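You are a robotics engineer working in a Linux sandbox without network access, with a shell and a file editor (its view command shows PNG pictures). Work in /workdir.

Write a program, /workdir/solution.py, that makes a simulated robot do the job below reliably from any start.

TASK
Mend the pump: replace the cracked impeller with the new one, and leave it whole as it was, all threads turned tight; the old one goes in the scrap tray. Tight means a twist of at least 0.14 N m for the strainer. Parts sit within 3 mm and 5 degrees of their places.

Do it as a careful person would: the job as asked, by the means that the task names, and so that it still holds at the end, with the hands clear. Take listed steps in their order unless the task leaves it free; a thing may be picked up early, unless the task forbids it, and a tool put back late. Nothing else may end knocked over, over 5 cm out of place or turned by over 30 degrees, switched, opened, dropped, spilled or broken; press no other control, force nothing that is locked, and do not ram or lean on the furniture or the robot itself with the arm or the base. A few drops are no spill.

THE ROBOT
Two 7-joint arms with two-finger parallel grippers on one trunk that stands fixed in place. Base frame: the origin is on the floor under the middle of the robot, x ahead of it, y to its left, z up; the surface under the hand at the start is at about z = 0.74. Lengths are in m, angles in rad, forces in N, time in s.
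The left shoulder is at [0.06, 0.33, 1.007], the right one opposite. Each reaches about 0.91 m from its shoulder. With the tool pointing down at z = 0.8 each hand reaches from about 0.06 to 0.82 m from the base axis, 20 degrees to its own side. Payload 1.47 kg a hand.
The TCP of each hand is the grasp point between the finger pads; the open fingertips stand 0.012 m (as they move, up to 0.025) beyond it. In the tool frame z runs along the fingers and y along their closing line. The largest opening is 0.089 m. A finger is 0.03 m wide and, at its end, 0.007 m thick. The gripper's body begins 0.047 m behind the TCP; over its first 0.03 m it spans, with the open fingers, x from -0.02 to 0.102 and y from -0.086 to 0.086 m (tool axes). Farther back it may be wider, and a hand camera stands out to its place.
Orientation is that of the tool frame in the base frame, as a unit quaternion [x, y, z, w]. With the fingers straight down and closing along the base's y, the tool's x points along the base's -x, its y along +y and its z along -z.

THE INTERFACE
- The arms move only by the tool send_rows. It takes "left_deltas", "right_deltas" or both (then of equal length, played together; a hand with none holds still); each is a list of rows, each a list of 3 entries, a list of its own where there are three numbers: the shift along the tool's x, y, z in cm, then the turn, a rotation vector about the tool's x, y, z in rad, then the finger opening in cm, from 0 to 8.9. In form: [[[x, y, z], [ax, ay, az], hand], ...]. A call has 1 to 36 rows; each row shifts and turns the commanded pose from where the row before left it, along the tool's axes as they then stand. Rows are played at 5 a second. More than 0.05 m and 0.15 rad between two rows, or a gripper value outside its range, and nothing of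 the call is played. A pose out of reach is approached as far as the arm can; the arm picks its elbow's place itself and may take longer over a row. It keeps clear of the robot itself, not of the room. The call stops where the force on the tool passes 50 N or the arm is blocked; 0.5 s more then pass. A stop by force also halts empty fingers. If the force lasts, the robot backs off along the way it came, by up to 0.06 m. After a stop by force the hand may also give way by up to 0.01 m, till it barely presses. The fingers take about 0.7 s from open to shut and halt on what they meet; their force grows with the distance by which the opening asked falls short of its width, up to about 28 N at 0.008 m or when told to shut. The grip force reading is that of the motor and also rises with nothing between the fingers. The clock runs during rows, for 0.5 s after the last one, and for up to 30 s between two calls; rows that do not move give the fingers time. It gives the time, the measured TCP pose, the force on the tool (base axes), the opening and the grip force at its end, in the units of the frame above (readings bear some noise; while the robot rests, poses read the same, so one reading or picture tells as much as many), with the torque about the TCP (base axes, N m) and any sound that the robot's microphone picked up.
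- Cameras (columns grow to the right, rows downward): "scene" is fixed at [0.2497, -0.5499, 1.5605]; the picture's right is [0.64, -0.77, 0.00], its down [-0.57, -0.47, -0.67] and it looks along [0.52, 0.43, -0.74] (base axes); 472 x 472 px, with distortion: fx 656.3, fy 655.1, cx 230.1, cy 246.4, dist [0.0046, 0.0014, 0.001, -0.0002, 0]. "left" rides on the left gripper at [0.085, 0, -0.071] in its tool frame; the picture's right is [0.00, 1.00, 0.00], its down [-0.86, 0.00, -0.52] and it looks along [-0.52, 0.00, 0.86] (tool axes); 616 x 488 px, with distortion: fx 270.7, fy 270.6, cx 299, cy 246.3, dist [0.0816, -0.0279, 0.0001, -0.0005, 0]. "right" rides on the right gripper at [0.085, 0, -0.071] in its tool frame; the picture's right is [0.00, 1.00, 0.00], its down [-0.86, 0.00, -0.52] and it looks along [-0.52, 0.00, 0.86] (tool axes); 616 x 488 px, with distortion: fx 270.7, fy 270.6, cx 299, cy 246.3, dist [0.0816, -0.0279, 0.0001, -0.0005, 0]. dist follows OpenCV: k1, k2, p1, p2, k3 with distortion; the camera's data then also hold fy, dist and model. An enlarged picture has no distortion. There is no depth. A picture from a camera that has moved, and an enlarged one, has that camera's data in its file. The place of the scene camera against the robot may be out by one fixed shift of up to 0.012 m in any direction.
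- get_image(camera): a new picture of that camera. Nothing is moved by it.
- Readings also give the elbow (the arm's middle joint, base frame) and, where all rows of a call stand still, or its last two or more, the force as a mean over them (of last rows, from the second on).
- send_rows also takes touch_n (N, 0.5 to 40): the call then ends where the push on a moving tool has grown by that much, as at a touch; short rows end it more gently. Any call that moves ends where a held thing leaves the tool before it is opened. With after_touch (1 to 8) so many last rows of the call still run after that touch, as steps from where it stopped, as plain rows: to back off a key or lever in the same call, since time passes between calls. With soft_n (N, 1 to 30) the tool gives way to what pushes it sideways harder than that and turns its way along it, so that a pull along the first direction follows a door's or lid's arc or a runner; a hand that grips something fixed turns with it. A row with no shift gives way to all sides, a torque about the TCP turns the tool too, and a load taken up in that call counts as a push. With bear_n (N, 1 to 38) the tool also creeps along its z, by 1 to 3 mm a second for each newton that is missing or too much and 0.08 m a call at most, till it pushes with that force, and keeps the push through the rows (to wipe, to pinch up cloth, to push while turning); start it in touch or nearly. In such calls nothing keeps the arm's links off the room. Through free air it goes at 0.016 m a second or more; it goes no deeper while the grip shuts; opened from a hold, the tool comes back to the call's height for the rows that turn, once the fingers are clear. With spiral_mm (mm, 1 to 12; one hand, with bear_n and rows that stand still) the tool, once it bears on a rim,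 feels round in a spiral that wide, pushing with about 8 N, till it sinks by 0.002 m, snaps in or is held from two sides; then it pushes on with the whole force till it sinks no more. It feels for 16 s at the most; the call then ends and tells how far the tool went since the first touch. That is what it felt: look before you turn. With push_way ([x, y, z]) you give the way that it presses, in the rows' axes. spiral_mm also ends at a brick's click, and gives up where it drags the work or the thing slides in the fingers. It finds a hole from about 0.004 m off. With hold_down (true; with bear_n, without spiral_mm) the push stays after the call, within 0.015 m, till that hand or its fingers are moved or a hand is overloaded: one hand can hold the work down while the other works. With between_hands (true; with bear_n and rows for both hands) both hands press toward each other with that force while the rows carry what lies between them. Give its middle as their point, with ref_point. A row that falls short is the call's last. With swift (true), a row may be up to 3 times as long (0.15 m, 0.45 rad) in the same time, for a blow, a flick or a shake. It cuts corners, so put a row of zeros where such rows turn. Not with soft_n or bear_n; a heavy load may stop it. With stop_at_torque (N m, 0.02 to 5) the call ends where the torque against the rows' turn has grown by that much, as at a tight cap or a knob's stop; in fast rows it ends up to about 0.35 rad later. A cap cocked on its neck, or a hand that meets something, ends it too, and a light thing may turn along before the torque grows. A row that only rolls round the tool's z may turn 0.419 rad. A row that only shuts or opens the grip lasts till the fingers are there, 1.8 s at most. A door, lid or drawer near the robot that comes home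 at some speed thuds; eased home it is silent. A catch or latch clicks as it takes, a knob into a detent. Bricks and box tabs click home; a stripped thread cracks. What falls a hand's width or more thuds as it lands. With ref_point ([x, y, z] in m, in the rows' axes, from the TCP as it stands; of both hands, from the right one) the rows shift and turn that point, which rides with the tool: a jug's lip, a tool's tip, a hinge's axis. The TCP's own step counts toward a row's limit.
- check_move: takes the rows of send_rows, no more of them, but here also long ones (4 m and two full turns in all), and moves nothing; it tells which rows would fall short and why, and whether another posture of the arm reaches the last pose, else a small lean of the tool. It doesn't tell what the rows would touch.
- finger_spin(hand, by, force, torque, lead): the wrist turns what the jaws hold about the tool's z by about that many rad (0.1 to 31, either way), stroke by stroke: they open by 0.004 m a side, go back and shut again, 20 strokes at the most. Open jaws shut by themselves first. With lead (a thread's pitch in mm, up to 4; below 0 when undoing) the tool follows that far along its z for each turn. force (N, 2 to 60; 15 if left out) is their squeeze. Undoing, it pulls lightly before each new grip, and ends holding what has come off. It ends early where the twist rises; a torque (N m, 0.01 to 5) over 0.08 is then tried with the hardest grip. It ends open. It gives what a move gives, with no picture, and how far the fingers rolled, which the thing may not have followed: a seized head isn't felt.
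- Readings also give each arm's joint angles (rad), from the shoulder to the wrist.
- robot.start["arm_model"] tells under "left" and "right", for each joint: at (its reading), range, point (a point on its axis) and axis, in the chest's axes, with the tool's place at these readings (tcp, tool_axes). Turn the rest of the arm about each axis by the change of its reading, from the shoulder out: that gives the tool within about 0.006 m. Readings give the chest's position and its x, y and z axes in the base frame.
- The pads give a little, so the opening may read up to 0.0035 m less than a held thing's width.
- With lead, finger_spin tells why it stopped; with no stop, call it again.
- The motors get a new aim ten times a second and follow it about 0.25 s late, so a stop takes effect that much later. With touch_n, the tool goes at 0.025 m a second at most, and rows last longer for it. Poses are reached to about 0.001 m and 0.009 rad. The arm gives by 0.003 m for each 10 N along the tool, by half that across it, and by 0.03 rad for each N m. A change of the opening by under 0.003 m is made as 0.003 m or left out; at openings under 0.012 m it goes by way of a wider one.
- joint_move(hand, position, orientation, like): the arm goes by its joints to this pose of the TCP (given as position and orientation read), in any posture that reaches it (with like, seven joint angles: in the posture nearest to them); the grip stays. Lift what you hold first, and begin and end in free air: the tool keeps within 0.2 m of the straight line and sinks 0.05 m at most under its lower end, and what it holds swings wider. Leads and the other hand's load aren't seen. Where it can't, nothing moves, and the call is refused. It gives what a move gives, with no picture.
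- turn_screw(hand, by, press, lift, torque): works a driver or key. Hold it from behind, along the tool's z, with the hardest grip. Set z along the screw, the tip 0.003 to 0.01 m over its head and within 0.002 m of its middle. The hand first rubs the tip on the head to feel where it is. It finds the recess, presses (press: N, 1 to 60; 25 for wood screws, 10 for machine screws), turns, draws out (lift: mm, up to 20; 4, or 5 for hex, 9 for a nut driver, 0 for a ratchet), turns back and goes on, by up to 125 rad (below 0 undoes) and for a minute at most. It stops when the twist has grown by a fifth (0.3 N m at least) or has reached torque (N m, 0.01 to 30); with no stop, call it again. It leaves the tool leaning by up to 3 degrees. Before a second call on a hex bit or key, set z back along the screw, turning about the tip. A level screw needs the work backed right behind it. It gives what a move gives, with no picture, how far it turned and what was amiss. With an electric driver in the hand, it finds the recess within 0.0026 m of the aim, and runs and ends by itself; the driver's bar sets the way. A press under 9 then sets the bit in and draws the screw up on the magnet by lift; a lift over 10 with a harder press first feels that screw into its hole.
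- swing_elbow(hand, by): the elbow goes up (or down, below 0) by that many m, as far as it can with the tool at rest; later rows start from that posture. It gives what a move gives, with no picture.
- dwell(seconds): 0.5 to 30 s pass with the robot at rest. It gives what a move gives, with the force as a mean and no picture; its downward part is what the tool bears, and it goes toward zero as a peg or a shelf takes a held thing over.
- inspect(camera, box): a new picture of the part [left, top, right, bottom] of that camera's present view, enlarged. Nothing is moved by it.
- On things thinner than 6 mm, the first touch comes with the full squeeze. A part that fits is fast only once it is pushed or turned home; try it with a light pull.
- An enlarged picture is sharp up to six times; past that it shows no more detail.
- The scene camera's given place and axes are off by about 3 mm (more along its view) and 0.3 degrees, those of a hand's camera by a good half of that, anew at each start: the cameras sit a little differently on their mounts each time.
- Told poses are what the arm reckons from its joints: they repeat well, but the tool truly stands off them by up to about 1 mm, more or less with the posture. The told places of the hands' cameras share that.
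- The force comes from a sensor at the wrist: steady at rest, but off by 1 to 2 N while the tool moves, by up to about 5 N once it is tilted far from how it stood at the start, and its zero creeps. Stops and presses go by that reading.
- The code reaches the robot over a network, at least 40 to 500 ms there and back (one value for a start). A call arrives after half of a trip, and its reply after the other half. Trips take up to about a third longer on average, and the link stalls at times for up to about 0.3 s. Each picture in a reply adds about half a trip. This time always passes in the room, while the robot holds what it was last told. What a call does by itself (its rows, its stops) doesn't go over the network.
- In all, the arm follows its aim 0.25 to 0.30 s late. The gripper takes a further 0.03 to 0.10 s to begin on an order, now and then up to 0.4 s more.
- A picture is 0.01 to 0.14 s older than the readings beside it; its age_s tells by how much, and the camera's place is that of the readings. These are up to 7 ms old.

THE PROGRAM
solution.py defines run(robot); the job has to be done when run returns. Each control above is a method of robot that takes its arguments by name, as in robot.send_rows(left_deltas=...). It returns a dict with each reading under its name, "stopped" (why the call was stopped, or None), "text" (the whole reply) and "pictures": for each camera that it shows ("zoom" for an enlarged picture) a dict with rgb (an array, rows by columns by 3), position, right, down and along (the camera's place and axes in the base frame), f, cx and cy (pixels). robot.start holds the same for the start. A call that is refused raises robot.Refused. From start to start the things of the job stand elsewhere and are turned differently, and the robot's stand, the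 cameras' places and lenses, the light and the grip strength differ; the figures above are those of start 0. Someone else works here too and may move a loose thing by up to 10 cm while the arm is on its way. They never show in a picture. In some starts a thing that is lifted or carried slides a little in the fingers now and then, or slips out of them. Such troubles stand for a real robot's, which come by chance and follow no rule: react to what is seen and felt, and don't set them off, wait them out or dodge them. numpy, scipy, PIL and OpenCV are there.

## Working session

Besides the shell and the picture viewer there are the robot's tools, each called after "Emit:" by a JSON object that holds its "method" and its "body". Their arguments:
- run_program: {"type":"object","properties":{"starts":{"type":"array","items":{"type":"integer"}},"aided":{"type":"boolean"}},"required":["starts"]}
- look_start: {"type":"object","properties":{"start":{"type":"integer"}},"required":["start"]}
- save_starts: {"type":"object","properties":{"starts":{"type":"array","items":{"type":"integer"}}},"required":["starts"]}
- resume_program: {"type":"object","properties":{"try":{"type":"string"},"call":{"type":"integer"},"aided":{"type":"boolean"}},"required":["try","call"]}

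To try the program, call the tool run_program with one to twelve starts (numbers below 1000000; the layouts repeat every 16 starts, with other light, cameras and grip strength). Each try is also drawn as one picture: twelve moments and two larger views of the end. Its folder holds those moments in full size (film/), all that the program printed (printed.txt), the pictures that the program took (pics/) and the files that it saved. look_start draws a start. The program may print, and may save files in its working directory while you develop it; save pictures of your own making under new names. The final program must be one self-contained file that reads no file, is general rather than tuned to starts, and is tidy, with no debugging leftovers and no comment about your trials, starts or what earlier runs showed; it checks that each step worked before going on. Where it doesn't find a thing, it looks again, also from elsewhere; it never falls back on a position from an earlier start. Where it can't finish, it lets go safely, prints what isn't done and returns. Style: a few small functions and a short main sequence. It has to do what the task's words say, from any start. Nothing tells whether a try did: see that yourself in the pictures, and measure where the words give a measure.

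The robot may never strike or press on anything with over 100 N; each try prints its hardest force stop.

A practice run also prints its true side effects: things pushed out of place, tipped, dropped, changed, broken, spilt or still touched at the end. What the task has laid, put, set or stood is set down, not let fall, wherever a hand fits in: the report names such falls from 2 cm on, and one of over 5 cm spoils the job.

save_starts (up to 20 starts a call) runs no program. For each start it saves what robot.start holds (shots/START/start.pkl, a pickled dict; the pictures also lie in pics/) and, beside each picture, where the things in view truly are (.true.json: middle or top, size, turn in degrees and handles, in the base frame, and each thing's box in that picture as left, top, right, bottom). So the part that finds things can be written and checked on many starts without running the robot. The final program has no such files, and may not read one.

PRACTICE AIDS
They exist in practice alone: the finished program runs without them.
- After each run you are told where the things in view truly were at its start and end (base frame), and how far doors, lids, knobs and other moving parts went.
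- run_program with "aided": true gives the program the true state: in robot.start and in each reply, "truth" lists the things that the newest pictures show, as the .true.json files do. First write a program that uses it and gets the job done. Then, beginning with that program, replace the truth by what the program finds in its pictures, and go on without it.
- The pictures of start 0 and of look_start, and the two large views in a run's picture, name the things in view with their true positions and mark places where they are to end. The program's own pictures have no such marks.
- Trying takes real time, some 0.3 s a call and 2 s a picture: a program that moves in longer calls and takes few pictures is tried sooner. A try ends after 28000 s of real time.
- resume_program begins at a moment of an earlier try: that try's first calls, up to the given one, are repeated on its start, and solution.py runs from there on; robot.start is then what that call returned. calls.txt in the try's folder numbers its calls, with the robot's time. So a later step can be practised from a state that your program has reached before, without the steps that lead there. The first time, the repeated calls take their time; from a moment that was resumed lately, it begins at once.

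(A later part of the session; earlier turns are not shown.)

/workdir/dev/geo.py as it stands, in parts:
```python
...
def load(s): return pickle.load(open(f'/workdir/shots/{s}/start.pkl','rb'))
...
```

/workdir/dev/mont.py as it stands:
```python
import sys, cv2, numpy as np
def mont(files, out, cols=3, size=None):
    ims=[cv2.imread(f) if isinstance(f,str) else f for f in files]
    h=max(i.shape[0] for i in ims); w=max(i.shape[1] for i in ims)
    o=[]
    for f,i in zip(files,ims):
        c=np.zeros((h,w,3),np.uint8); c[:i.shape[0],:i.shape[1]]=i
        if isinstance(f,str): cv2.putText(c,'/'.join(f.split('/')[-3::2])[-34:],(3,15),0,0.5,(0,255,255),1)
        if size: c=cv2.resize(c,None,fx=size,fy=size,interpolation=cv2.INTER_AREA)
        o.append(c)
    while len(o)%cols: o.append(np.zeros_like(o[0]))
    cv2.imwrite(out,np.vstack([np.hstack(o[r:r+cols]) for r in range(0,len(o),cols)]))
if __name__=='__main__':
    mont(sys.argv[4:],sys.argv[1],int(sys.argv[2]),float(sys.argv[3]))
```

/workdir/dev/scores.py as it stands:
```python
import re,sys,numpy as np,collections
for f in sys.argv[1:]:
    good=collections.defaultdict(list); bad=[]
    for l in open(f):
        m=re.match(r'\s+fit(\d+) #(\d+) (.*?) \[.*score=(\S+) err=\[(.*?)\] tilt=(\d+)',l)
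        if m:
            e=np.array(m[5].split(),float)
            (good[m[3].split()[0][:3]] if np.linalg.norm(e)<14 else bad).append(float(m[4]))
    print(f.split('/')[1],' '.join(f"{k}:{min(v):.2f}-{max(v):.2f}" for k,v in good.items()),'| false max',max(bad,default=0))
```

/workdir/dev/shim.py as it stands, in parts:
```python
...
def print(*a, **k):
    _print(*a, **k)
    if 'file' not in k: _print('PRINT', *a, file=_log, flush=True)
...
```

View /workdir/dev/m.png

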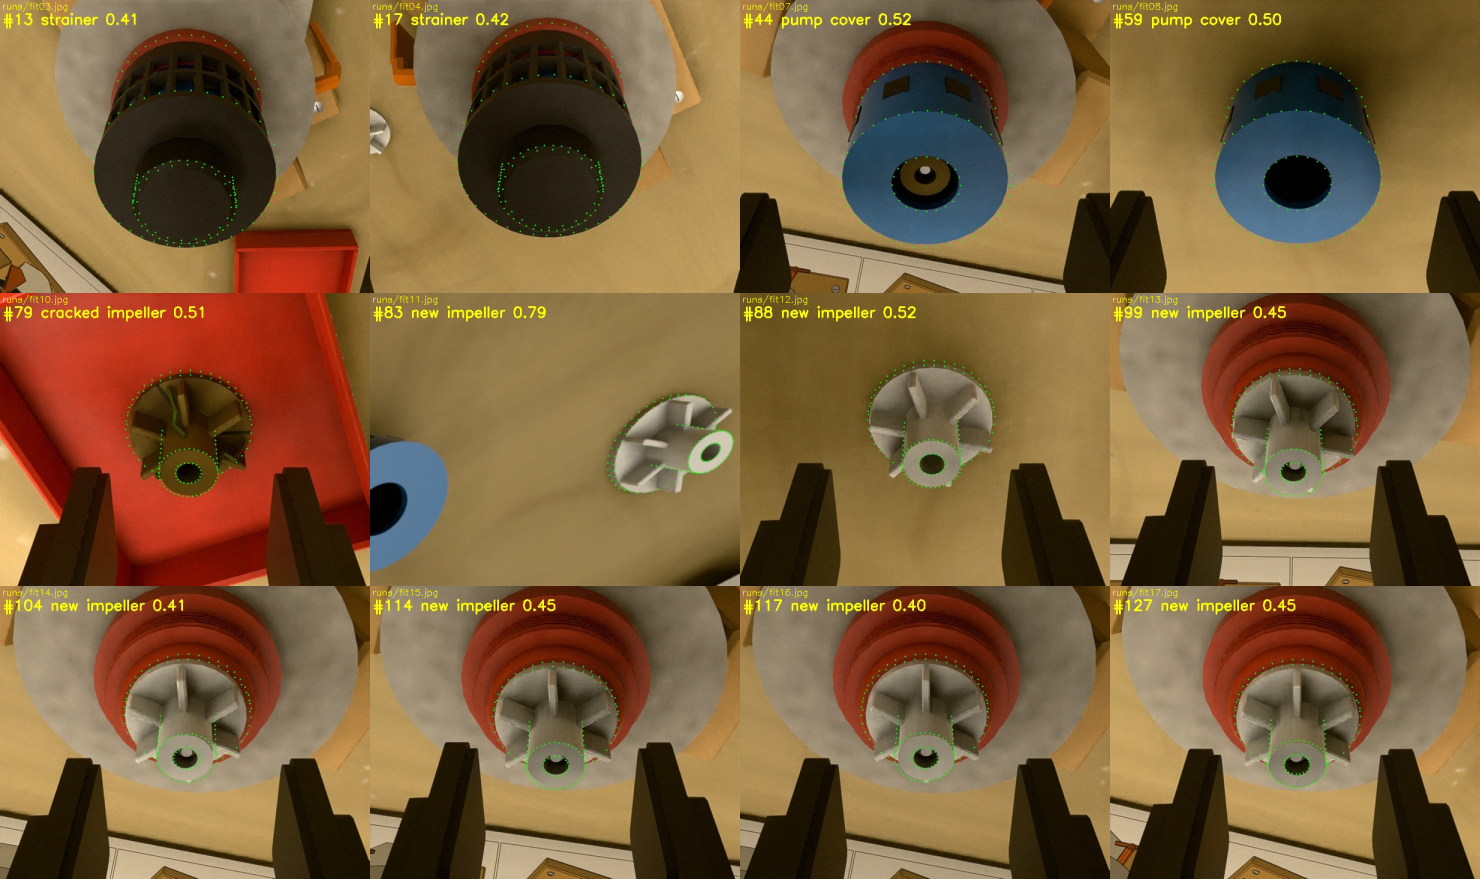

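Emit:
{"method": "run_program", "body": {"starts": [16,17,18,19,20,21,22,23,24,25,26,27], "aided": true}}

```text
start 16: the program ran to its end; ended at 467 s after 167 calls; force stops 0; side effects: none; picture: runs/012_start16/film.png
truly, at the start (base frame, m): new impeller middle [0.631, -0.296, 0.751], turned -70.0 degrees; pump cover middle [0.67, -0.14, 0.878], turned -90.0 degrees; strainer middle [0.67, -0.14, 0.883], turned -90.0 degrees; scrap tray top [0.608, 0.043, 0.744], turned -125.0 degrees; call insert middle [0.365, 0.02, 0.771], turned -86.0 degrees; scrap tray middle [0.608, 0.043, 0.751], turned -125.0 degrees
truly, at the end (base frame, m): pump cover middle [0.669, -0.14, 0.878], turned -134.0 degrees; strainer middle [0.67, -0.14, 0.883], turned -95.0 degrees; cracked impeller middle [0.611, 0.043, 0.755], turned -73.0 degrees; scrap tray top [0.608, 0.043, 0.744], turned -125.0 degrees; leaflet middle [0.832, -0.237, 0.873], turned -95.0 degrees; scrap tray middle [0.608, 0.043, 0.751], turned -125.0 degrees; call insert middle [0.365, 0.02, 0.771], turned -86.0 degrees
the new impeller is not where it was thought to be; trying again
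the pump cover slipped out of the fingers; trying again
The pump is mended.

start 17: the program ran to its end; ended at 465 s after 174 calls; force stops 0; side effects: none; picture: runs/012_start17/film.png
truly, at the start (base frame, m): new impeller middle [0.43, -0.098, 0.751], turned -15.0 degrees; pump cover middle [0.62, -0.04, 0.878], turned -90.0 degrees; strainer middle [0.62, -0.04, 0.883], turned -90.0 degrees; scrap tray top [0.642, 0.169, 0.744], turned -109.0 degrees; call insert middle [0.315, 0.12, 0.771], turned -86.0 degrees
truly, at the end (base frame, m): pump cover middle [0.62, -0.039, 0.878], turned 44.0 degrees; strainer middle [0.62, -0.04, 0.883], turned -46.0 degrees; cracked impeller middle [0.651, 0.174, 0.755], turned -79.0 degrees; scrap tray top [0.642, 0.169, 0.744], turned -109.0 degrees; scrap tray middle [0.642, 0.169, 0.751], turned -109.0 degrees; leaflet middle [0.929, -0.112, 0.873], turned -80.0 degrees; call insert middle [0.315, 0.12, 0.771], turned -86.0 degrees
the strainer slipped out of the fingers; trying again
the strainer slipped out of the fingers; trying again
The pump is mended.

start 18: the program ran to its end; ended at 476 s after 153 calls; force stops 0; side effects: none; picture: runs/012_start18/film.png
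truly, at the start (base frame, m): new impeller middle [0.546, -0.161, 0.751], turned -167.0 degrees; pump cover middle [0.67, -0.04, 0.878], turned -90.0 degrees; strainer middle [0.67, -0.04, 0.883], turned -90.0 degrees; scrap tray top [0.601, 0.125, 0.744], turned -101.0 degrees; call insert middle [0.365, 0.12, 0.771], turned -86.0 degrees; scrap tray middle [0.601, 0.125, 0.751], turned -101.0 degrees
truly, at the end (base frame, m): pump cover middle [0.67, -0.041, 0.878], turned 41.0 degrees; strainer middle [0.67, -0.04, 0.883], turned -100.0 degrees; cracked impeller middle [0.603, 0.124, 0.755], turned -76.0 degrees; scrap tray top [0.601, 0.125, 0.744], turned -101.0 degrees; leaflet middle [0.875, -0.136, 0.873], turned -79.0 degrees; scrap tray middle [0.601, 0.125, 0.751], turned -101.0 degrees; call insert middle [0.365, 0.12, 0.771], turned -86.0 degrees
the pump cover slipped out of the fingers; trying again
The pump is mended.

start 19: the program ran to its end; ended at 498 s after 196 calls; force stops 0; side effects: none; picture: runs/012_start19/film.png
truly, at the start (base frame, m): new impeller middle [0.624, -0.273, 0.751], turned 6.0 degrees; pump cover middle [0.62, -0.04, 0.878], turned -90.0 degrees; strainer middle [0.62, -0.04, 0.883], turned -90.0 degrees; scrap tray top [0.695, 0.165, 0.744], turned -76.0 degrees; call insert middle [0.315, 0.12, 0.771], turned -86.0 degrees; mouthpiece middle [0.6, -0.44, 0.754], turned -90.0 degrees; call barrel middle [0.57, -0.52, 0.776], turned -90.0 degrees
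truly, at the end (base frame, m): pump cover middle [0.62, -0.04, 0.878], turned -46.0 degrees; strainer middle [0.62, -0.04, 0.883], turned -41.0 degrees; cracked impeller middle [0.694, 0.164, 0.755], turned -56.0 degrees; scrap tray top [0.695, 0.165, 0.744], turned -76.0 degrees; scrap tray middle [0.695, 0.165, 0.751], turned -76.0 degrees; leaflet middle [0.905, 0.065, 0.873], turned -81.0 degrees; call insert middle [0.315, 0.12, 0.771], turned -86.0 degrees
the new impeller is not where it was thought to be; trying again
The pump is mended.

start 20: the program ran to its end; ended at 425 s after 157 calls; force stops 0; side effects: none; picture: runs/012_start20/film.png
truly, at the start (base frame, m): new impeller middle [0.473, -0.183, 0.751], turned -25.0 degrees; pump cover middle [0.67, -0.14, 0.878], turned -90.0 degrees; strainer middle [0.67, -0.14, 0.883], turned -90.0 degrees; scrap tray top [0.693, 0.069, 0.744], turned -51.0 degrees; call insert middle [0.365, 0.02, 0.771], turned -86.0 degrees
truly, at the end (base frame, m): pump cover middle [0.669, -0.14, 0.878], turned -90.0 degrees; strainer middle [0.67, -0.14, 0.883], turned -84.0 degrees; cracked impeller middle [0.699, 0.068, 0.755], turned -69.0 degrees; scrap tray top [0.693, 0.069, 0.744], turned -51.0 degrees; leaflet middle [0.924, -0.145, 0.873], turned -94.0 degrees; scrap tray middle [0.693, 0.069, 0.751], turned -51.0 degrees; call insert middle [0.365, 0.02, 0.771], turned -86.0 degrees
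The pump is mended.

start 21: the program ran to its end; ended at 485 s after 190 calls; force stops 0; side effects: none; picture: runs/012_start21/film.png
truly, at the start (base frame, m): new impeller middle [0.741, -0.034, 0.751], turned -9.0 degrees; pump cover middle [0.62, -0.04, 0.878], turned -90.0 degrees; strainer middle [0.62, -0.04, 0.883], turned -90.0 degrees; scrap tray top [0.74, 0.15, 0.744], turned -80.0 degrees; call insert middle [0.315, 0.12, 0.771], turned -86.0 degrees
truly, at the end (base frame, m): pump cover middle [0.62, -0.04, 0.878], turned 45.0 degrees; strainer middle [0.62, -0.04, 0.883], turned -99.0 degrees; cracked impeller middle [0.74, 0.15, 0.755], turned 124.0 degrees; scrap tray top [0.74, 0.15, 0.744], turned -80.0 degrees; scrap tray middle [0.74, 0.15, 0.751], turned -80.0 degrees; leaflet middle [0.927, 0.019, 0.873], turned -88.0 degrees; call insert middle [0.315, 0.12, 0.771], turned -86.0 degrees
the new impeller is not where it was thought to be; trying again
The pump is mended.

start 22: the program ran to its end; ended at 503 s after 171 calls; force stops 0; side effects: none; picture: runs/012_start22/film.png
truly, at the start (base frame, m): new impeller middle [0.652, -0.196, 0.751], turned 161.0 degrees; pump cover middle [0.57, 0.01, 0.878], turned -90.0 degrees; strainer middle [0.57, 0.01, 0.883], turned -90.0 degrees; scrap tray top [0.556, 0.198, 0.744], turned -67.0 degrees; call insert middle [0.265, 0.17, 0.771], turned -86.0 degrees
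truly, at the end (base frame, m): pump cover middle [0.57, 0.01, 0.878], turned -134.0 degrees; strainer middle [0.57, 0.01, 0.883], turned 104.0 degrees; cracked impeller middle [0.558, 0.199, 0.755], turned -74.0 degrees; scrap tray top [0.556, 0.198, 0.744], turned -67.0 degrees; leaflet middle [0.784, 0.095, 0.873], turned -90.0 degrees; scrap tray middle [0.556, 0.198, 0.751], turned -67.0 degrees; call insert middle [0.265, 0.17, 0.771], turned -86.0 degrees; call barrel middle [0.52, -0.47, 0.776], turned -90.0 degrees; mouthpiece middle [0.55, -0.39, 0.754], turned -90.0 degrees
The pump is mended.

start 23: the program ran to its end; ended at 406 s after 150 calls; force stops 0; side effects: none; picture: runs/012_start23/film.png
truly, at the start (base frame, m): new impeller middle [0.594, -0.135, 0.751], turned -106.0 degrees; pump cover middle [0.62, 0.06, 0.878], turned -90.0 degrees; strainer middle [0.62, 0.06, 0.883], turned -90.0 degrees; scrap tray top [0.676, 0.309, 0.744], turned -67.0 degrees; call insert middle [0.315, 0.22, 0.771], turned -86.0 degrees
truly, at the end (base frame, m): pump cover middle [0.619, 0.06, 0.878], turned -89.0 degrees; strainer middle [0.62, 0.06, 0.883], turned 103.0 degrees; cracked impeller middle [0.678, 0.31, 0.755], turned -66.0 degrees; scrap tray top [0.676, 0.309, 0.744], turned -67.0 degrees; leaflet middle [0.892, 0.042, 0.873], turned -79.0 degrees; scrap tray middle [0.676, 0.309, 0.751], turned -67.0 degrees; call insert middle [0.315, 0.22, 0.771], turned -86.0 degrees; call barrel middle [0.57, -0.42, 0.776], turned -90.0 degrees
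The pump is mended.

start 24: the program ran to its end; ended at 474 s after 164 calls; force stops 0; side effects: none; picture: runs/012_start24/film.png
truly, at the start (base frame, m): new impeller middle [0.714, -0.151, 0.751], turned -175.0 degrees; pump cover middle [0.62, -0.09, 0.878], turned -90.0 degrees; strainer middle [0.62, -0.09, 0.883], turned -90.0 degrees; scrap tray top [0.666, 0.08, 0.744], turned -86.0 degrees; call insert middle [0.315, 0.07, 0.771], turned -86.0 degrees; scrap tray middle [0.666, 0.08, 0.751], turned -86.0 degrees
truly, at the end (base frame, m): pump cover middle [0.62, -0.09, 0.878], turned -91.0 degrees; strainer middle [0.62, -0.09, 0.883], turned -112.0 degrees; cracked impeller middle [0.672, 0.081, 0.755], turned -78.0 degrees; scrap tray top [0.666, 0.08, 0.744], turned -86.0 degrees; scrap tray middle [0.666, 0.08, 0.751], turned -86.0 degrees; leaflet middle [0.905, -0.069, 0.873], turned -90.0 degrees; call insert middle [0.315, 0.07, 0.771], turned -86.0 degrees
Not finished: the strainer is not screwed tight.

start 25: the program ran to its end; ended at 451 s after 170 calls; force stops 0; side effects: none; picture: runs/012_start25/film.png
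truly, at the start (base frame, m): new impeller middle [0.522, -0.332, 0.751], turned -113.0 degrees; pump cover middle [0.62, -0.04, 0.878], turned -90.0 degrees; strainer middle [0.62, -0.04, 0.883], turned -90.0 degrees; scrap tray top [0.589, 0.203, 0.744], turned -89.0 degrees; call insert middle [0.315, 0.12, 0.771], turned -86.0 degrees
truly, at the end (base frame, m): pump cover middle [0.62, -0.04, 0.878], turned 44.0 degrees; strainer middle [0.62, -0.04, 0.883], turned -101.0 degrees; cracked impeller middle [0.593, 0.205, 0.755], turned -72.0 degrees; scrap tray top [0.589, 0.203, 0.744], turned -89.0 degrees; leaflet middle [0.84, 0.076, 0.873], turned -88.0 degrees; scrap tray middle [0.589, 0.203, 0.751], turned -89.0 degrees; call insert middle [0.315, 0.12, 0.771], turned -86.0 degrees
The pump is mended.

start 26: the program crashed; ended at 192 s after 79 calls; force stops 0; side effects: impeller old is still touched; picture: runs/012_start26/film.png
truly, at the start (base frame, m): new impeller middle [0.604, -0.221, 0.751], turned 23.0 degrees; pump cover middle [0.62, -0.09, 0.878], turned -90.0 degrees; strainer middle [0.62, -0.09, 0.883], turned -90.0 degrees; scrap tray top [0.678, 0.12, 0.744], turned -90.0 degrees; call insert middle [0.315, 0.07, 0.771], turned -86.0 degrees
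truly, at the end (base frame, m): new impeller middle [0.604, -0.221, 0.751], turned 23.0 degrees; pump cover middle [0.42, -0.21, 0.756], turned -95.0 degrees; strainer middle [0.401, -0.07, 0.772], turned -75.0 degrees; cracked impeller middle [0.658, 0.043, 0.924], turned -82.0 degrees; scrap tray top [0.678, 0.12, 0.744], turned -90.0 degrees; scrap tray middle [0.678, 0.12, 0.751], turned -90.0 degrees; leaflet middle [0.923, -0.053, 0.873], turned -103.0 degrees; call insert middle [0.315, 0.07, 0.771], turned -86.0 degrees
the right hand did not get to [0.678 0.12  0.95 ]: out of reach; trying again
the right hand did not get to [0.678 0.12  0.95 ]: out of reach; trying again
the right hand did not get to [0.678 0.12  0.95 ]: out of reach; trying again
the right hand did not get to [0.678 0.12  0.95 ]: out of reach; trying again
the right hand did not get to [0.678 0.12  0.95 ]: out of reach; trying again
the right hand did not get to [0.678 0.12  0.95 ]: out of reach; trying again
the right hand did not get to [0.678 0.12  0.95 ]: out of reach; trying again
the right hand did not get to [0.678 0.12  0.95 ]: out of reach; trying again
the right hand did not get to [0.678 0.12  0.95 ]: out of reach; trying again
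the right hand did not get to [0.678 0.12  0.95 ]: out of reach; trying again
Not finished: the cracked impeller could not be put in its place.
Traceback (most recent call last):
  File "solution.py", line 845, in run
    try: _run(_Spy(robot))
         ~~~~^^^^^^^^^^^^^
  File "solution.py", line 800, in run
    hand.rise(CRUISE + 0.05)
    ~~~~~~~~~^^^^^^^^^^^^^^^
  File "solution.py", line 402, in rise
    self.move(above, self.leaning(above, self.axes), step)
    ~~~~~~~~~^^^^^^^^^^^^^^^^^^^^^^^^^^^^^^^^^^^^^^^^^^^^^
  File "solution.py", line 382, in move
    raise Mishap(f"the {self.side} hand did not get to {position.round(3)}: {stopped or 'out of reach'}")
<run_path>.Mishap: the right hand did not get to [0.654 0.041 1.   ]: out of reach

start 27: the program ran to its end; ended at 354 s after 207 calls; force stops 0; side effects: none; picture: runs/012_start27/film.png
truly, at the start (base frame, m): new impeller middle [0.599, -0.298, 0.751], turned 99.0 degrees; pump cover middle [0.67, -0.04, 0.878], turned -90.0 degrees; strainer middle [0.67, -0.04, 0.883], turned -90.0 degrees; scrap tray top [0.618, 0.16, 0.744], turned -59.0 degrees; call insert middle [0.365, 0.12, 0.771], turned -86.0 degrees; scrap tray middle [0.618, 0.16, 0.751], turned -59.0 degrees
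truly, at the end (base frame, m): new impeller middle [0.67, -0.04, 0.879], turned 89.0 degrees; pump cover middle [0.546, -0.041, 0.756], turned -101.0 degrees; strainer middle [0.471, -0.041, 0.772], turned -79.0 degrees; cracked impeller middle [0.623, 0.161, 0.755], turned -73.0 degrees; scrap tray top [0.618, 0.16, 0.744], turned -59.0 degrees; scrap tray middle [0.618, 0.16, 0.751], turned -59.0 degrees; call insert middle [0.365, 0.12, 0.771], turned -86.0 degrees; leaflet middle [0.915, -0.114, 0.873], turned -91.0 degrees
the pump cover slipped out of the fingers; trying again
the fingers met something on their way down to the pump cover; trying again
the fingers met something on their way down to the pump cover; trying again
the fingers met something on their way down to the pump cover; trying again
the fingers met something on their way down to the pump cover; trying again
the fingers met something on their way down to the pump cover; trying again
the fingers met something on their way down to the pump cover; trying again
the fingers met something on their way down to the pump cover; trying again
the fingers met something on their way down to the pump cover; trying again
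the fingers met something on their way down to the pump cover; trying again
the fingers met something on their way down to the pump cover; trying again
Not finished: the pump cover could not be put in its place.
```

```bash
cd /workdir && python3 dev/slides.py runs/012_start*/log.txt; python3 dev/scores.py runs/012_start*/log.txt; for s in 16 17 18 27; do echo "=== $s"; grep -v leaflet runs/012_start$s/log.txt | grep -B4 -A3 "slipped out" | cut -c1-260 | sed 's/; the commanded pose is now the measured one//'; done
```

```text
runs/012_start22/log.txt 47 bring>pick>rise>move>send pump cover [ 0.8 -0.7 15.6 -0.3  0.3] -> [ 0.5 -0.1 20.1  0.8  0.2]
012_start16 str:0.48-0.64 pum:0.75-0.84 cra:0.59-0.63 new:0.64-0.74 | false max 0.0
012_start17 str:0.38-0.63 pum:0.51-0.56 cra:0.44-0.49 new:0.47-0.79 | false max 0.18
012_start18 str:0.41-0.63 pum:0.52-0.86 cra:0.68-0.72 new:0.72-0.79 | false max 0
012_start19 str:0.48-0.62 pum:0.87-0.88 cra:0.51-0.72 new:0.62-0.73 | false max 0.22
012_start20 str:0.43-0.54 pum:0.56-0.63 cra:0.50-0.50 new:0.48-0.76 | false max 0.68
012_start21 str:0.52-0.56 pum:0.85-0.89 cra:0.52-0.69 new:0.63-0.74 | false max 0.74
012_start22 str:0.38-0.70 pum:0.71-0.82 cra:0.66-0.72 new:0.65-0.77 | false max 0
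012_start23 str:0.40-0.56 pum:0.72-0.82 cra:0.64-0.71 new:0.65-0.72 | false max 0
012_start24 str:0.37-0.62 pum:0.67-0.71 cra:0.55-0.58 new:0.49-0.77 | false max 0
012_start25 str:0.40-0.66 pum:0.64-0.78 cra:0.52-0.62 new:0.53-0.76 | false max 0.28
012_start26 str:0.40-0.66 pum:0.76-0.77 cra:0.57-0.57 | false max 0
012_start27 str:0.49-0.56 pum:0.34-0.90 cra:0.67-0.70 new:0.75-0.79 | false max 0
=== 16
#114 t=277 bring>mount>travel>cross>rise>move>send r p=[ 0.3891 -0.2403  0.9505] yaw=175 tilt=0.2 F=[ 0.1 -0.3 -0.8] op=0.0483 gf=27.9 q7=0.31  
    truth #114 pump cover [0.389, -0.24, 0.933] yaw=-92.0 tilt=0 z=[0.916, 0.949]
#115 t=278 bring>mount>travel>cross>move>send r p=[ 0.4376 -0.2225  0.9498] yaw=-161 tilt=0.5 F=[-0.3  0.2 -0.5] op=0.0048 gf=2.9 q7=-0.07 STOP stopped in row 4 (right hand): the held thing left the tool {'heard': 't
    truth #115 pump cover [0.419, -0.198, 0.769] yaw=-33.0 tilt=41 z=[0.74, 0.798]
PRINT the pump cover slipped out of the fingers; trying again
    truth #116 pump cover [0.407, -0.212, 0.761] yaw=-33.0 tilt=13 z=[0.74, 0.783]
    truth #117 pump cover [0.41, -0.207, 0.756] yaw=-33.0 tilt=0 z=[0.74, 0.773]
    fit17 #119 pump cover [ 0.409  -0.2046  0.7565] axis=[0. 0. 1.] score=0.84 err=[-1.   2.4  0.5] tilt=0
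=== 17
#122 t=300 bring>mount>travel>cross>rise>move>send r p=[0.4213 0.0214 0.9502] yaw=4 tilt=0.2 F=[ 0.7  0.3 -0.6] op=0.0576 gf=27.9 q7=-2.36  
    truth #122 strainer [0.421, 0.021, 0.947] yaw=-76.0 tilt=0 z=[0.915, 0.98]
#123 t=303 bring>mount>travel>cross>move>send r p=[ 0.5609 -0.0204  0.9491] yaw=-24 tilt=0.4 F=[0.3 0.1 0. ] op=0.0 gf=22.4 q7=-2.04 STOP stopped in row 7 (right hand): the held thing left the tool {'heard': 'thud'}
    truth #123 strainer [0.386, 0.234, 0.772] yaw=17.0 tilt=0 z=[0.74, 0.805]
PRINT the strainer slipped out of the fingers; trying again
    fit17 #127 strainer [0.3886 0.2309 0.7725] axis=[0. 0. 1.] score=0.38 err=[ 2.6 -3.1  0.5] tilt=0
    fit18 #128 strainer [0.4243 0.6251 0.7725] axis=[0. 0. 1.] score=0.06 err=[ 38.3 391.1   0.5] tilt=0
    fit19 #129 strainer [0.7576 0.2602 0.7725] axis=[0. 0. 1.] score=0.18 err=[371.6  26.2   0.5] tilt=0
--
#138 t=322 bring>mount>travel>cross>rise>move>send r p=[0.3873 0.2363 0.9505] yaw=8 tilt=0.5 F=[0.4 0.6 0.1] op=0.0573 gf=0.2 q7=-2.05  
    truth #138 strainer [0.386, 0.236, 0.91] yaw=7.0 tilt=0 z=[0.877, 0.942]
#139 t=323 bring>mount>travel>cross>move>send r p=[0.395  0.2294 0.9508] yaw=7 tilt=0.4 F=[ 1.3 -0.2 -0.1] op=0.0087 gf=3.1 q7=-2.04 STOP stopped in row 1 (right hand): the held thing left the tool {'heard': 'thud'}
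    truth #139 strainer [0.386, 0.234, 0.772] yaw=-3.0 tilt=0 z=[0.74, 0.805]
PRINT the strainer slipped out of the fingers; trying again
    fit23 #143 strainer [0.3885 0.2347 0.7725] axis=[0. 0. 1.] score=0.63 err=[2.5 0.7 0.5] tilt=0
#144 t=327 bring>pick>hover>travel>cross>move>send r p=[0.3897 0.2349 0.8451] yaw=8 tilt=0.3 F=[0.7 0.  0.7] op=0.0816 gf=0.0 q7=-2.00  
    fit24 #146 strainer [0.3882 0.2351 0.7725] axis=[0. 0. 1.] score=0.38 err=[2.2 1.1 0.5] tilt=0
=== 18
#52 t=182 bring>set_aside>put_down>travel>cross>move>send r p=[ 0.4098 -0.1602  0.8044] yaw=-26 tilt=0.3 F=[-0.3  0.1  0.3] op=0.0475 gf=23.9 q7=-2.23  
    truth #52 pump cover [0.409, -0.16, 0.785] yaw=-90.0 tilt=1 z=[0.768, 0.802]
#53 t=184 bring>set_aside>put_down>feel>send r p=[ 0.4104 -0.1606  0.799 ] yaw=-26 tilt=0.2 F=[-2.1 -0.8  8.7] op=0.0191 gf=3.0 q7=-2.21 STOP stopped in row 6 (right hand): the force on the tool changed by as much as was asked; the commanded pose now l 
    truth #53 pump cover [0.41, -0.159, 0.756] yaw=-99.0 tilt=0 z=[0.74, 0.773]
PRINT the pump cover slipped out of the fingers; trying again
    truth #54 pump cover [0.41, -0.16, 0.756] yaw=-99.0 tilt=0 z=[0.74, 0.773]
    fit8 #57 pump cover [ 0.398  -0.1627  0.7565] axis=[0. 0. 1.] score=0.52 err=[-12.   -2.7   0.5] tilt=0
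#61 t=191 bring>pick>hover>travel>cross>rise>move>send r p=[ 0.4098 -0.1601  0.9485] yaw=-26 tilt=0.1 F=[0.3 0.5 0.2] op=0.0389 gf=0.0 q7=-2.33  
=== 27
#45 t=162 bring>pick>rise>move>send r p=[ 0.6696 -0.039   0.9506] yaw=-26 tilt=0.0 F=[ 0.   0.1 -0.4] op=0.0476 gf=27.2 q7=-2.13  
    truth #45 pump cover [0.67, -0.04, 0.933] yaw=-90.0 tilt=0 z=[0.916, 0.949]
#46 t=164 bring>set_aside>travel>cross>move>send r p=[ 0.5001 -0.0396  0.9499] yaw=-18 tilt=0.3 F=[0.  0.1 0.2] op=0.0 gf=22.7 q7=-2.15 STOP stopped in row 7 (right hand): the held thing left the tool {'heard': 'thud
    truth #46 pump cover [0.546, -0.041, 0.756] yaw=-101.0 tilt=0 z=[0.74, 0.773]
PRINT the pump cover slipped out of the fingers; trying again
    fit8 #50 pump cover [ 0.5478 -0.0399  0.7565] axis=[0. 0. 1.] score=0.90 err=[1.8 1.1 0.5] tilt=0
#54 t=170 bring>pick>hover>travel>cross>move>send r p=[ 0.67   -0.0391  0.9507] yaw=-26 tilt=0.1 F=[ 0.5 -0.5  0.2] op=0.0388 gf=0.1 q7=-2.13  
#55 t=171 bring>pick>hover>travel>cross>move>send r p=[ 0.6709 -0.0406  0.9306] yaw=-26 tilt=0.2 F=[ 0.2 -0.1  0.1] op=0.0388 gf=0.0 q7=-2.11  
```

```bash
cd /workdir && grep -v leaflet runs/012_start26/log.txt | grep -B6 -m2 "PRINT" | cut -c1-420; grep -v leaflet runs/011_start8/log.txt | grep -B3 -m2 "PRINT" | cut -c1-420;  grep -v leaflet runs/012_start24/log.txt | grep -E "spin|fit.*strainer" | cut -c1-240; python3 - <<'E'
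import pickle
s=pickle.load(open('/workdir/shots/0/start.pkl','rb'))
for j in s['arm_model']['right']['joints'] if 'joints' in s['arm_model']['right'] else s['arm_model']['right'].items(): print(j)
print([k for k in s['arm_model']['right']])
E
```

```text
#67 t=179 bring>pick>set_opening>wait>send r p=[ 0.6214 -0.0908  0.9087] yaw=-28 tilt=0.1 F=[ 0.1 -0.1  0.1] op=0.0148 gf=24.3 q7=-1.72  
    truth #67 cracked impeller [0.62, -0.09, 0.88] yaw=-90.0 tilt=0 z=[0.868, 0.891]
#68 t=182 bring>pick>rise>move>send r p=[ 0.6209 -0.0906  0.9505] yaw=-28 tilt=0.1 F=[-0.2  0.   0.1] op=0.0148 gf=23.9 q7=-1.75  
    truth #68 cracked impeller [0.62, -0.09, 0.921] yaw=-90.0 tilt=0 z=[0.91, 0.933]
#69 t=184 bring>scrap>travel>cross>move>send r p=[0.6544 0.0327 0.9485] yaw=-20 tilt=9.9 F=[-0.2 -0.7 -0.6] op=0.0148 gf=24.0 q7=-1.77  {'right hand out of reach, approached as far as the arm can': 'row 6 (row 6: joint 1 at its end (1 is at the shoulder); short by 0.019 m and 0.035 rad)'}
    truth #69 cracked impeller [0.657, 0.035, 0.92] yaw=-82.0 tilt=10 z=[0.904, 0.935]
PRINT the right hand did not get to [0.678 0.12  0.95 ]: out of reach; trying again
#70 t=184 bring>scrap>travel>cross>move>send r p=[0.6543 0.0329 0.9488] yaw=-20 tilt=9.9 F=[-0.1 -1.1 -0.4] op=0.0148 gf=23.6 q7=-1.77  {'right hand out of reach, approached as far as the arm can': 'row 1 (row 1: joint 1 at its end (1 is at the shoulder); short by 0.022 m and 0.035 rad)'}
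    truth #70 cracked impeller [0.657, 0.036, 0.92] yaw=-82.0 tilt=10 z=[0.905, 0.935]
PRINT the right hand did not get to [0.678 0.12  0.95 ]: out of reach; trying again
    fit11 #81 new impeller [ 0.7124 -0.1456  0.7515] axis=[0. 0. 1.] score=0.76 err=[-1.6  5.4  0.5] tilt=0
#82 t=203 bring>pick>hover>travel>cross>rise>move>send r p=[0.6707 0.08   0.9492] yaw=-18 tilt=9.9 F=[ 0.   0.1 -0.7] op=0.0402 gf=0.1 q7=-2.13  
#83 t=207 bring>pick>hover>travel>cross>move>send r p=[ 0.6877 -0.0182  0.9497] yaw=-110 tilt=5.7 F=[ 0.3  0.1 -0.3] op=0.0402 gf=0.0 q7=-0.72  {'right hand out of reach, approached as far as the arm can': 'row 14 (row 14: the arm is stretched; short by 0.007 m and 0.122 rad)'}
PRINT the right hand did not get to [ 0.712 -0.146  0.95 ]: out of reach; trying again
    fit12 #87 new impeller [ 0.7144 -0.1511  0.7515] axis=[0. 0. 1.] score=0.74 err=[ 0.4 -0.1  0.5] tilt=0
#88 t=210 bring>pick>hover>travel>cross>move>send r p=[ 0.6887 -0.0332  0.9493] yaw=-124 tilt=5.1 F=[ 0.2 -0.1 -0.1] op=0.0402 gf=0.0 q7=-0.51  {'right hand out of reach, approached as far as the arm can': 'row 3 (row 3: the arm is stretched; short by 0.007 m and 0.122 rad)'}
PRINT the right hand did not get to [ 0.714 -0.151  0.95 ]: out of reach; trying again
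    fit1 #4 strainer [ 0.613  -0.0883  0.8825] axis=[0. 0. 1.] score=0.62 err=[-7.   1.7 -0.5] tilt=0
    fit2 #10 strainer [ 0.6191 -0.0867  0.8825] axis=[0. 0. 1.] score=0.45 err=[-0.9  3.3 -0.5] tilt=0
    fit3 #13 strainer [ 0.619  -0.0867  0.8825] axis=[0. 0. 1.] score=0.44 err=[-1.   3.3 -0.5] tilt=0
    fit4 #17 strainer [ 0.6197 -0.0934  0.8825] axis=[0. 0. 1.] score=0.37 err=[-0.3 -3.4 -0.5] tilt=0
    fit5 #21 strainer [ 0.6161 -0.0883  0.8855] axis=[0. 0. 1.] score=0.44 err=[-3.95  1.75  2.5 ] tilt=0
#23 t=110 bring>pick>unscrew>spin r p=[ 0.6195 -0.0903  0.8874] yaw=-8 tilt=0.3 F=[ 0.1  0.5 -0.3] op=0.0725 gf=0.0 q7=-2.47  {'fingers rolled': -16.057, 'strokes': 6}
#24 t=128 bring>pick>unscrew>spin r p=[ 0.6205 -0.0904  0.8938] yaw=12 tilt=0.4 F=[-0.1  0.4 -0.6] op=0.0584 gf=25.6 q7=-2.78 STOP it has come off its thread and is still held {'fingers rolled': -3.491, 'strokes': 2}
    fit6 #38 strainer [ 0.3993 -0.0505  0.7725] axis=[0. 0. 1.] score=0.39 err=[-0.75 -0.45  0.5 ] tilt=0
    fit17 #122 strainer [ 0.3994 -0.0498  0.7725] axis=[0. 0. 1.] score=0.41 err=[-0.65  0.15  0.5 ] tilt=0
    fit18 #133 strainer [ 0.6207 -0.091   0.8855] axis=[0. 0. 1.] score=0.45 err=[ 0.65 -0.95 -3.5 ] tilt=0
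#137 t=398 tighten>spin r p=[ 0.6199 -0.0908  0.888 ] yaw=35 tilt=0.8 F=[ 0.8  0.  -0.1] op=0.0725 gf=0.1 q7=2.79  {'fingers rolled': 18.675, 'strokes': 7}
    fit19 #141 strainer [ 0.6169 -0.0917  0.8855] axis=[0. 0. 1.] score=0.42 err=[-3.15 -1.65  2.5 ] tilt=0
#145 t=426 tighten>spin r p=[ 0.6193 -0.0907  0.8836] yaw=-158 tilt=0.5 F=[ 0.7  0.1 -0.2] op=0.0716 gf=0.0 q7=0.05 STOP the twist at the wrist rose to the torque asked for {'fingers rolled': 0.017, 'strokes': 2}
    fit20 #149 strainer [ 0.6225 -0.0885  0.8855] axis=[0. 0. 1.] score=0.42 err=[2.45 1.55 2.5 ] tilt=0
#152 t=448 tighten>spin r p=[ 0.6199 -0.0903  0.8841] yaw=-160 tilt=0.3 F=[ 0.8  0.1 -0.1] op=0.0716 gf=0.1 q7=0.09 STOP the twist at the wrist rose to the torque asked for {'fingers rolled': 0.017, 'strokes': 2}
    fit21 #156 strainer [ 0.623  -0.0888  0.8855] axis=[0. 0. 1.] score=0.43 err=[2.95 1.25 2.5 ] tilt=0
#159 t=470 tighten>spin r p=[ 0.62   -0.09    0.8825] yaw=-158 tilt=0.3 F=[ 0.9  0.1 -0.1] op=0.072 gf=0.1 q7=0.05 STOP the twist at the wrist rose to the torque asked for {'fingers rolled': 0.017, 'strokes': 2}
    fit22 #163 strainer [ 0.6208 -0.0893  0.8825] axis=[0. 0. 1.] score=0.43 err=[ 0.75  0.75 -0.5 ] tilt=0
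('at', [1.34827, -0.6531, -0.75311, 2.09003, -0.4297, 1.56155, -2.42653])
('range', [[-3.05433, 3.05433], [-2.02458, 2.05949], [-3.05433, 3.05433], [-0.05236, 3.15905], [-3.05433, 3.05433], [-1.65806, 3.10669], [-3.05433, 3.05433]])
('point', [[0.06, -0.33, 0.0], [0.06, -0.33, 0.0], [0.0207, -0.5036, 0.2327], [0.0624, -0.4819, 0.256], [0.3432, -0.282, 0.3233], [0.3432, -0.282, 0.3233], [0.4008, -0.2324, 0.2263]])
('axis', [[0.0, 0.0, 1.0], [-0.9753, 0.2208, 0.0], [-0.1341, -0.5926, 0.7943], [-0.5916, 0.6909, 0.4155], [0.7567, 0.6536, -0.0093], [-0.6537, 0.7568, -0.0012], [0.0008, -0.0009, -1.0]])
('slides', [False, False, False, False, False, False, False])
('tcp', [0.4009, -0.2325, 0.0765])
('tool_axes', [[-1.0, 0.0027, -0.0008], [0.0027, 1.0, -0.0009], [0.0008, -0.0009, -1.0]])
['at', 'range', 'point', 'axis', 'slides', 'tcp', 'tool_axes']
```

```bash
cd /workdir && grep -v leaflet runs/012_start27/log.txt | grep -B9 -m2 "PRINT the fingers met" | cut -c1-220; ls runs/012_start27/ | tr '\n' ' ' | cut -c1-600; python3 dev/mont.py dev/m.png 4 0.6 runs/012_start27/fit1[5-8].jpg runs/012_start24/fit0[345].jpg runs/012_start24/fit19.jpg
```

```text
#89 t=228 bring>mount>release>set_opening>wait>send r p=[ 0.6713 -0.0402  0.9092] yaw=-57 tilt=0.3 F=[0.2 0.  0.2] op=0.0364 gf=0.0 q7=-1.59  
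    truth #89 new impeller [0.67, -0.04, 0.879] yaw=89.0 tilt=0 z=[0.868, 0.891]
#90 t=229 bring>mount>rise>move>send r p=[ 0.6705 -0.0398  0.9253] yaw=-57 tilt=0.5 F=[-0.5  0.4 -0.2] op=0.0364 gf=0.0 q7=-1.60  
    fit14 #92 new impeller [ 0.6713 -0.0394  0.8795] axis=[0. 0. 1.] score=0.75 err=[1.3  0.65 0.5 ] tilt=0
#93 t=232 bring>pick>hover>travel>cross>rise>move>send r p=[ 0.6708 -0.0406  0.9516] yaw=-57 tilt=0.5 F=[ 0.2  0.  -0.1] op=0.0716 gf=0.0 q7=-1.61  
#94 t=234 bring>pick>hover>travel>cross>move>send r p=[ 0.5478 -0.0404  0.9493] yaw=-78 tilt=0.3 F=[ 0.  -0.1  0. ] op=0.0716 gf=0.0 q7=-1.16  
#95 t=236 bring>pick>hover>travel>cross>move>send r p=[ 0.5477 -0.0395  0.8129] yaw=-78 tilt=0.0 F=[0.2 0.6 0.3] op=0.0716 gf=0.0 q7=-1.11  
    fit15 #97 pump cover [ 0.547  -0.0399  0.7565] axis=[0. 0. 1.] score=0.88 err=[1.  1.1 0.5] tilt=0
#98 t=239 bring>pick>feel>send r p=[ 0.5479 -0.0395  0.801 ] yaw=-78 tilt=0.2 F=[ 0.3 -0.1  0.8] op=0.0716 gf=0.5 q7=-1.10 STOP stopped in row 6 (right hand): the force on the tool changed by as much as was asked; the co
PRINT the fingers met something on their way down to the pump cover; trying again
--
    fit16 #102 pump cover [ 0.5431 -0.0278  0.7565] axis=[0. 0. 1.] score=0.70 err=[-2.9 13.2  0.5] tilt=0
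#103 t=243 bring>pick>hover>travel>cross>rise>move>send r p=[ 0.547  -0.0406  0.9498] yaw=-78 tilt=0.0 F=[ 0.2  0.6 -0.4] op=0.0716 gf=0.0 q7=-1.15  
    truth #103 strainer [0.47, -0.042, 0.772] yaw=-79.0 tilt=0 z=[0.74, 0.805]
#104 t=244 bring>pick>hover>travel>cross>move>send r p=[ 0.5436 -0.0271  0.95  ] yaw=-65 tilt=0.0 F=[0.2 0.  0. ] op=0.0716 gf=0.1 q7=-1.35  
#105 t=246 bring>pick>hover>travel>cross>move>send r p=[ 0.543  -0.0275  0.8137] yaw=-66 tilt=0.2 F=[0.2 0.  0. ] op=0.0716 gf=0.1 q7=-1.29  
    fit17 #107 pump cover [ 0.5473 -0.0397  0.7565] axis=[0. 0. 1.] score=0.88 err=[1.3 1.3 0.5] tilt=0
#108 t=248 bring>pick>hover>travel>cross>move>send r p=[ 0.5463 -0.04    0.8129] yaw=-65 tilt=0.3 F=[ 0.1  0.2 -0.3] op=0.0716 gf=0.1 q7=-1.32  
    fit18 #110 pump cover [ 0.5472 -0.0398  0.7565] axis=[0. 0. 1.] score=0.88 err=[1.2 1.2 0.5] tilt=0
#111 t=252 bring>pick>feel>send r p=[ 0.548  -0.0394  0.7857] yaw=-66 tilt=0.0 F=[-0.3  0.   0.4] op=0.0716 gf=0.1 q7=-1.29 STOP stopped in row 11 (right hand): the force on the tool changed by as much as was asked; the 
PRINT the fingers met something on their way down to the pump cover; trying again
calls.txt film film.png fit01.jpg fit01.pkl fit02.jpg fit02.pkl fit03.jpg fit03.pkl fit04.jpg fit04.pkl fit05.jpg fit05.pkl fit06.jpg fit06.pkl fit07.jpg fit07.pkl fit08.jpg fit08.pkl fit09.jpg fit09.pkl fit10.jpg fit10.pkl fit11.jpg fit11.pkl fit12.jpg fit12.pkl fit13.jpg fit13.pkl fit14.jpg fit14.pkl fit15.jpg fit15.pkl fit16.jpg fit16.pkl fit17.jpg fit17.pkl fit18.jpg fit18.pkl fit19.jpg fit19.pkl fit20.jpg fit20.pkl fit21.jpg fit21.pkl fit22.jpg fit22.pkl fit23.jpg fit23.pkl fit24.jpg fit24.pkl fit25.jpg fit25.pkl fit26.jpg fit26.pkl fit27.jpg fit27.pkl fit28.jpg fit28.pkl fit29.jpg fit29.
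```

View /workdir/dev/m.png

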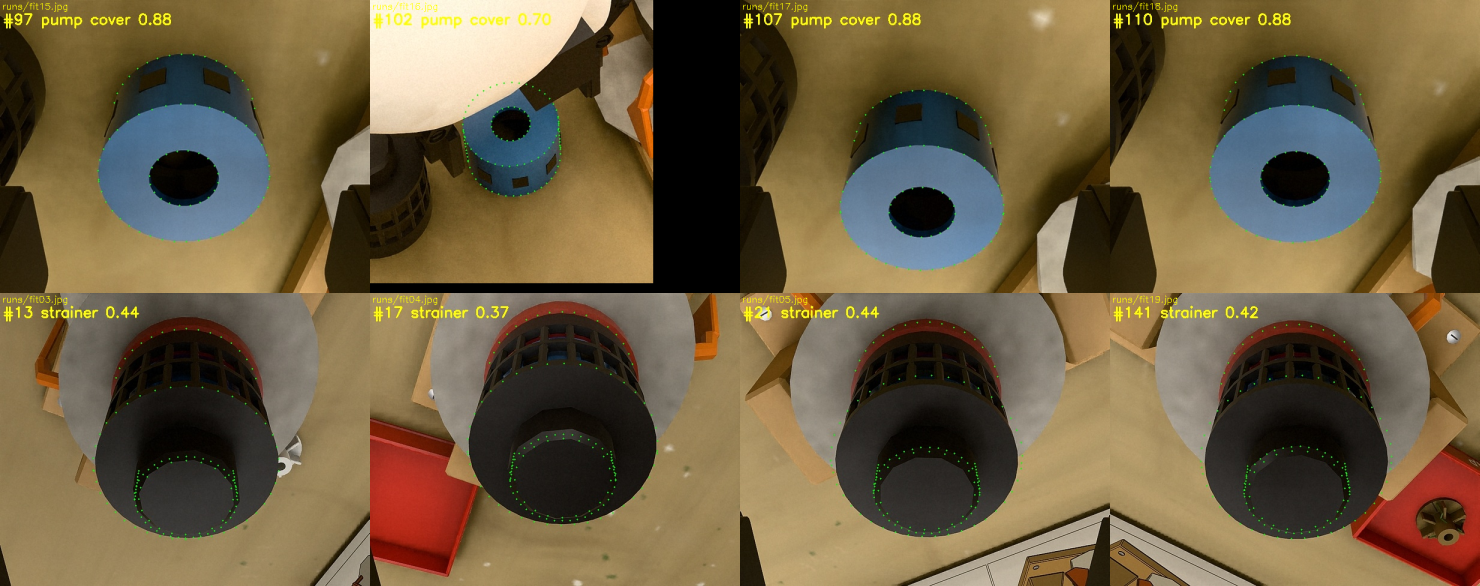

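```bash
cd /workdir && ls runs/011_start6/film; python3 dev/mont.py dev/m.png 3 1.0 $(ls runs/011_start6/film/* | sed -n '1p;4p;7p;8p;11p;12p'); python3 - <<'E'
import json,glob
for s in range(16):
    for f in glob.glob(f'/workdir/shots/{s}/pics/*.true.json'):
        for t in json.load(open(f)) if isinstance(json.load(open(f)),list) else json.load(open(f)).get('things',[]):
            if s in(0,6) and 'centre' in t: print(s,t['name'],t['centre'],t['size'],t['yaw'],t['tilt'])
E
grep -h "truth.*leaflet" runs/010_start0/log.txt | head -2
```

```text
00_0s.png
01_17s.png
02_99s.png
03_132s.png
04_156s.png
05_174s.png
06_210s.png
07_248s.png
08_291s.png
09_317s.png
10_345s.png
11_363s.png
0 new impeller [0.631, -0.296, 0.751] [0.036, 0.034, 0.023] -70.0 0
0 pump cover [0.67, -0.14, 0.878] [0.049, 0.046, 0.033] -90.0 0
0 strainer [0.67, -0.14, 0.883] [0.058, 0.057, 0.065] -90.0 0
0 call insert [0.365, 0.02, 0.771] [0.034, 0.032, 0.063] -86.0 0
0 scrap tray [0.608, 0.043, 0.751] [0.11, 0.09, 0.022] -125.0 0
0 new impeller [0.631, -0.296, 0.751] [0.036, 0.034, 0.023] -70.0 0
0 pump cover [0.67, -0.14, 0.878] [0.049, 0.046, 0.033] -90.0 0
0 strainer [0.67, -0.14, 0.883] [0.058, 0.057, 0.065] -90.0 0
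0 call insert [0.365, 0.02, 0.771] [0.034, 0.032, 0.063] -86.0 0
0 scrap tray [0.608, 0.043, 0.751] [0.11, 0.09, 0.022] -125.0 0
0 new impeller [0.631, -0.296, 0.751] [0.036, 0.034, 0.023] -70.0 0
0 pump cover [0.67, -0.14, 0.878] [0.049, 0.046, 0.033] -90.0 0
0 strainer [0.67, -0.14, 0.883] [0.058, 0.057, 0.065] -90.0 0
0 call insert [0.365, 0.02, 0.771] [0.034, 0.032, 0.063] -86.0 0
0 scrap tray [0.608, 0.043, 0.751] [0.11, 0.09, 0.022] -125.0 0
6 new impeller [0.652, -0.196, 0.751] [0.036, 0.034, 0.023] 161.0 0
6 pump cover [0.57, 0.01, 0.878] [0.049, 0.046, 0.033] -90.0 0
6 strainer [0.57, 0.01, 0.883] [0.058, 0.057, 0.065] -90.0 0
6 call insert [0.265, 0.17, 0.771] [0.034, 0.032, 0.063] -86.0 0
6 scrap tray [0.556, 0.198, 0.751] [0.11, 0.09, 0.022] -67.0 0
6 mouthpiece [0.55, -0.39, 0.754] [0.034, 0.032, 0.028] -90.0 0
6 call barrel [0.52, -0.47, 0.776] [0.034, 0.032, 0.072] -90.0 0
6 new impeller [0.652, -0.196, 0.751] [0.036, 0.034, 0.023] 161.0 0
6 pump cover [0.57, 0.01, 0.878] [0.049, 0.046, 0.033] -90.0 0
6 strainer [0.57, 0.01, 0.883] [0.058, 0.057, 0.065] -90.0 0
6 call insert [0.265, 0.17, 0.771] [0.034, 0.032, 0.063] -86.0 0
6 scrap tray [0.556, 0.198, 0.751] [0.11, 0.09, 0.022] -67.0 0
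6 mouthpiece [0.55, -0.39, 0.754] [0.034, 0.032, 0.028] -90.0 0
6 call barrel [0.52, -0.47, 0.776] [0.034, 0.032, 0.072] -90.0 0
6 new impeller [0.652, -0.196, 0.751] [0.036, 0.034, 0.023] 161.0 0
6 pump cover [0.57, 0.01, 0.878] [0.049, 0.046, 0.033] -90.0 0
6 strainer [0.57, 0.01, 0.883] [0.058, 0.057, 0.065] -90.0 0
6 call insert [0.265, 0.17, 0.771] [0.034, 0.032, 0.063] -86.0 0
6 scrap tray [0.556, 0.198, 0.751] [0.11, 0.09, 0.022] -67.0 0
6 mouthpiece [0.55, -0.39, 0.754] [0.034, 0.032, 0.028] -90.0 0
6 call barrel [0.52, -0.47, 0.776] [0.034, 0.032, 0.072] -90.0 0
    truth #7 leaflet [0.832, -0.237, 0.873] yaw=-95.0 tilt=0 z=[0.74, 1.005]
```

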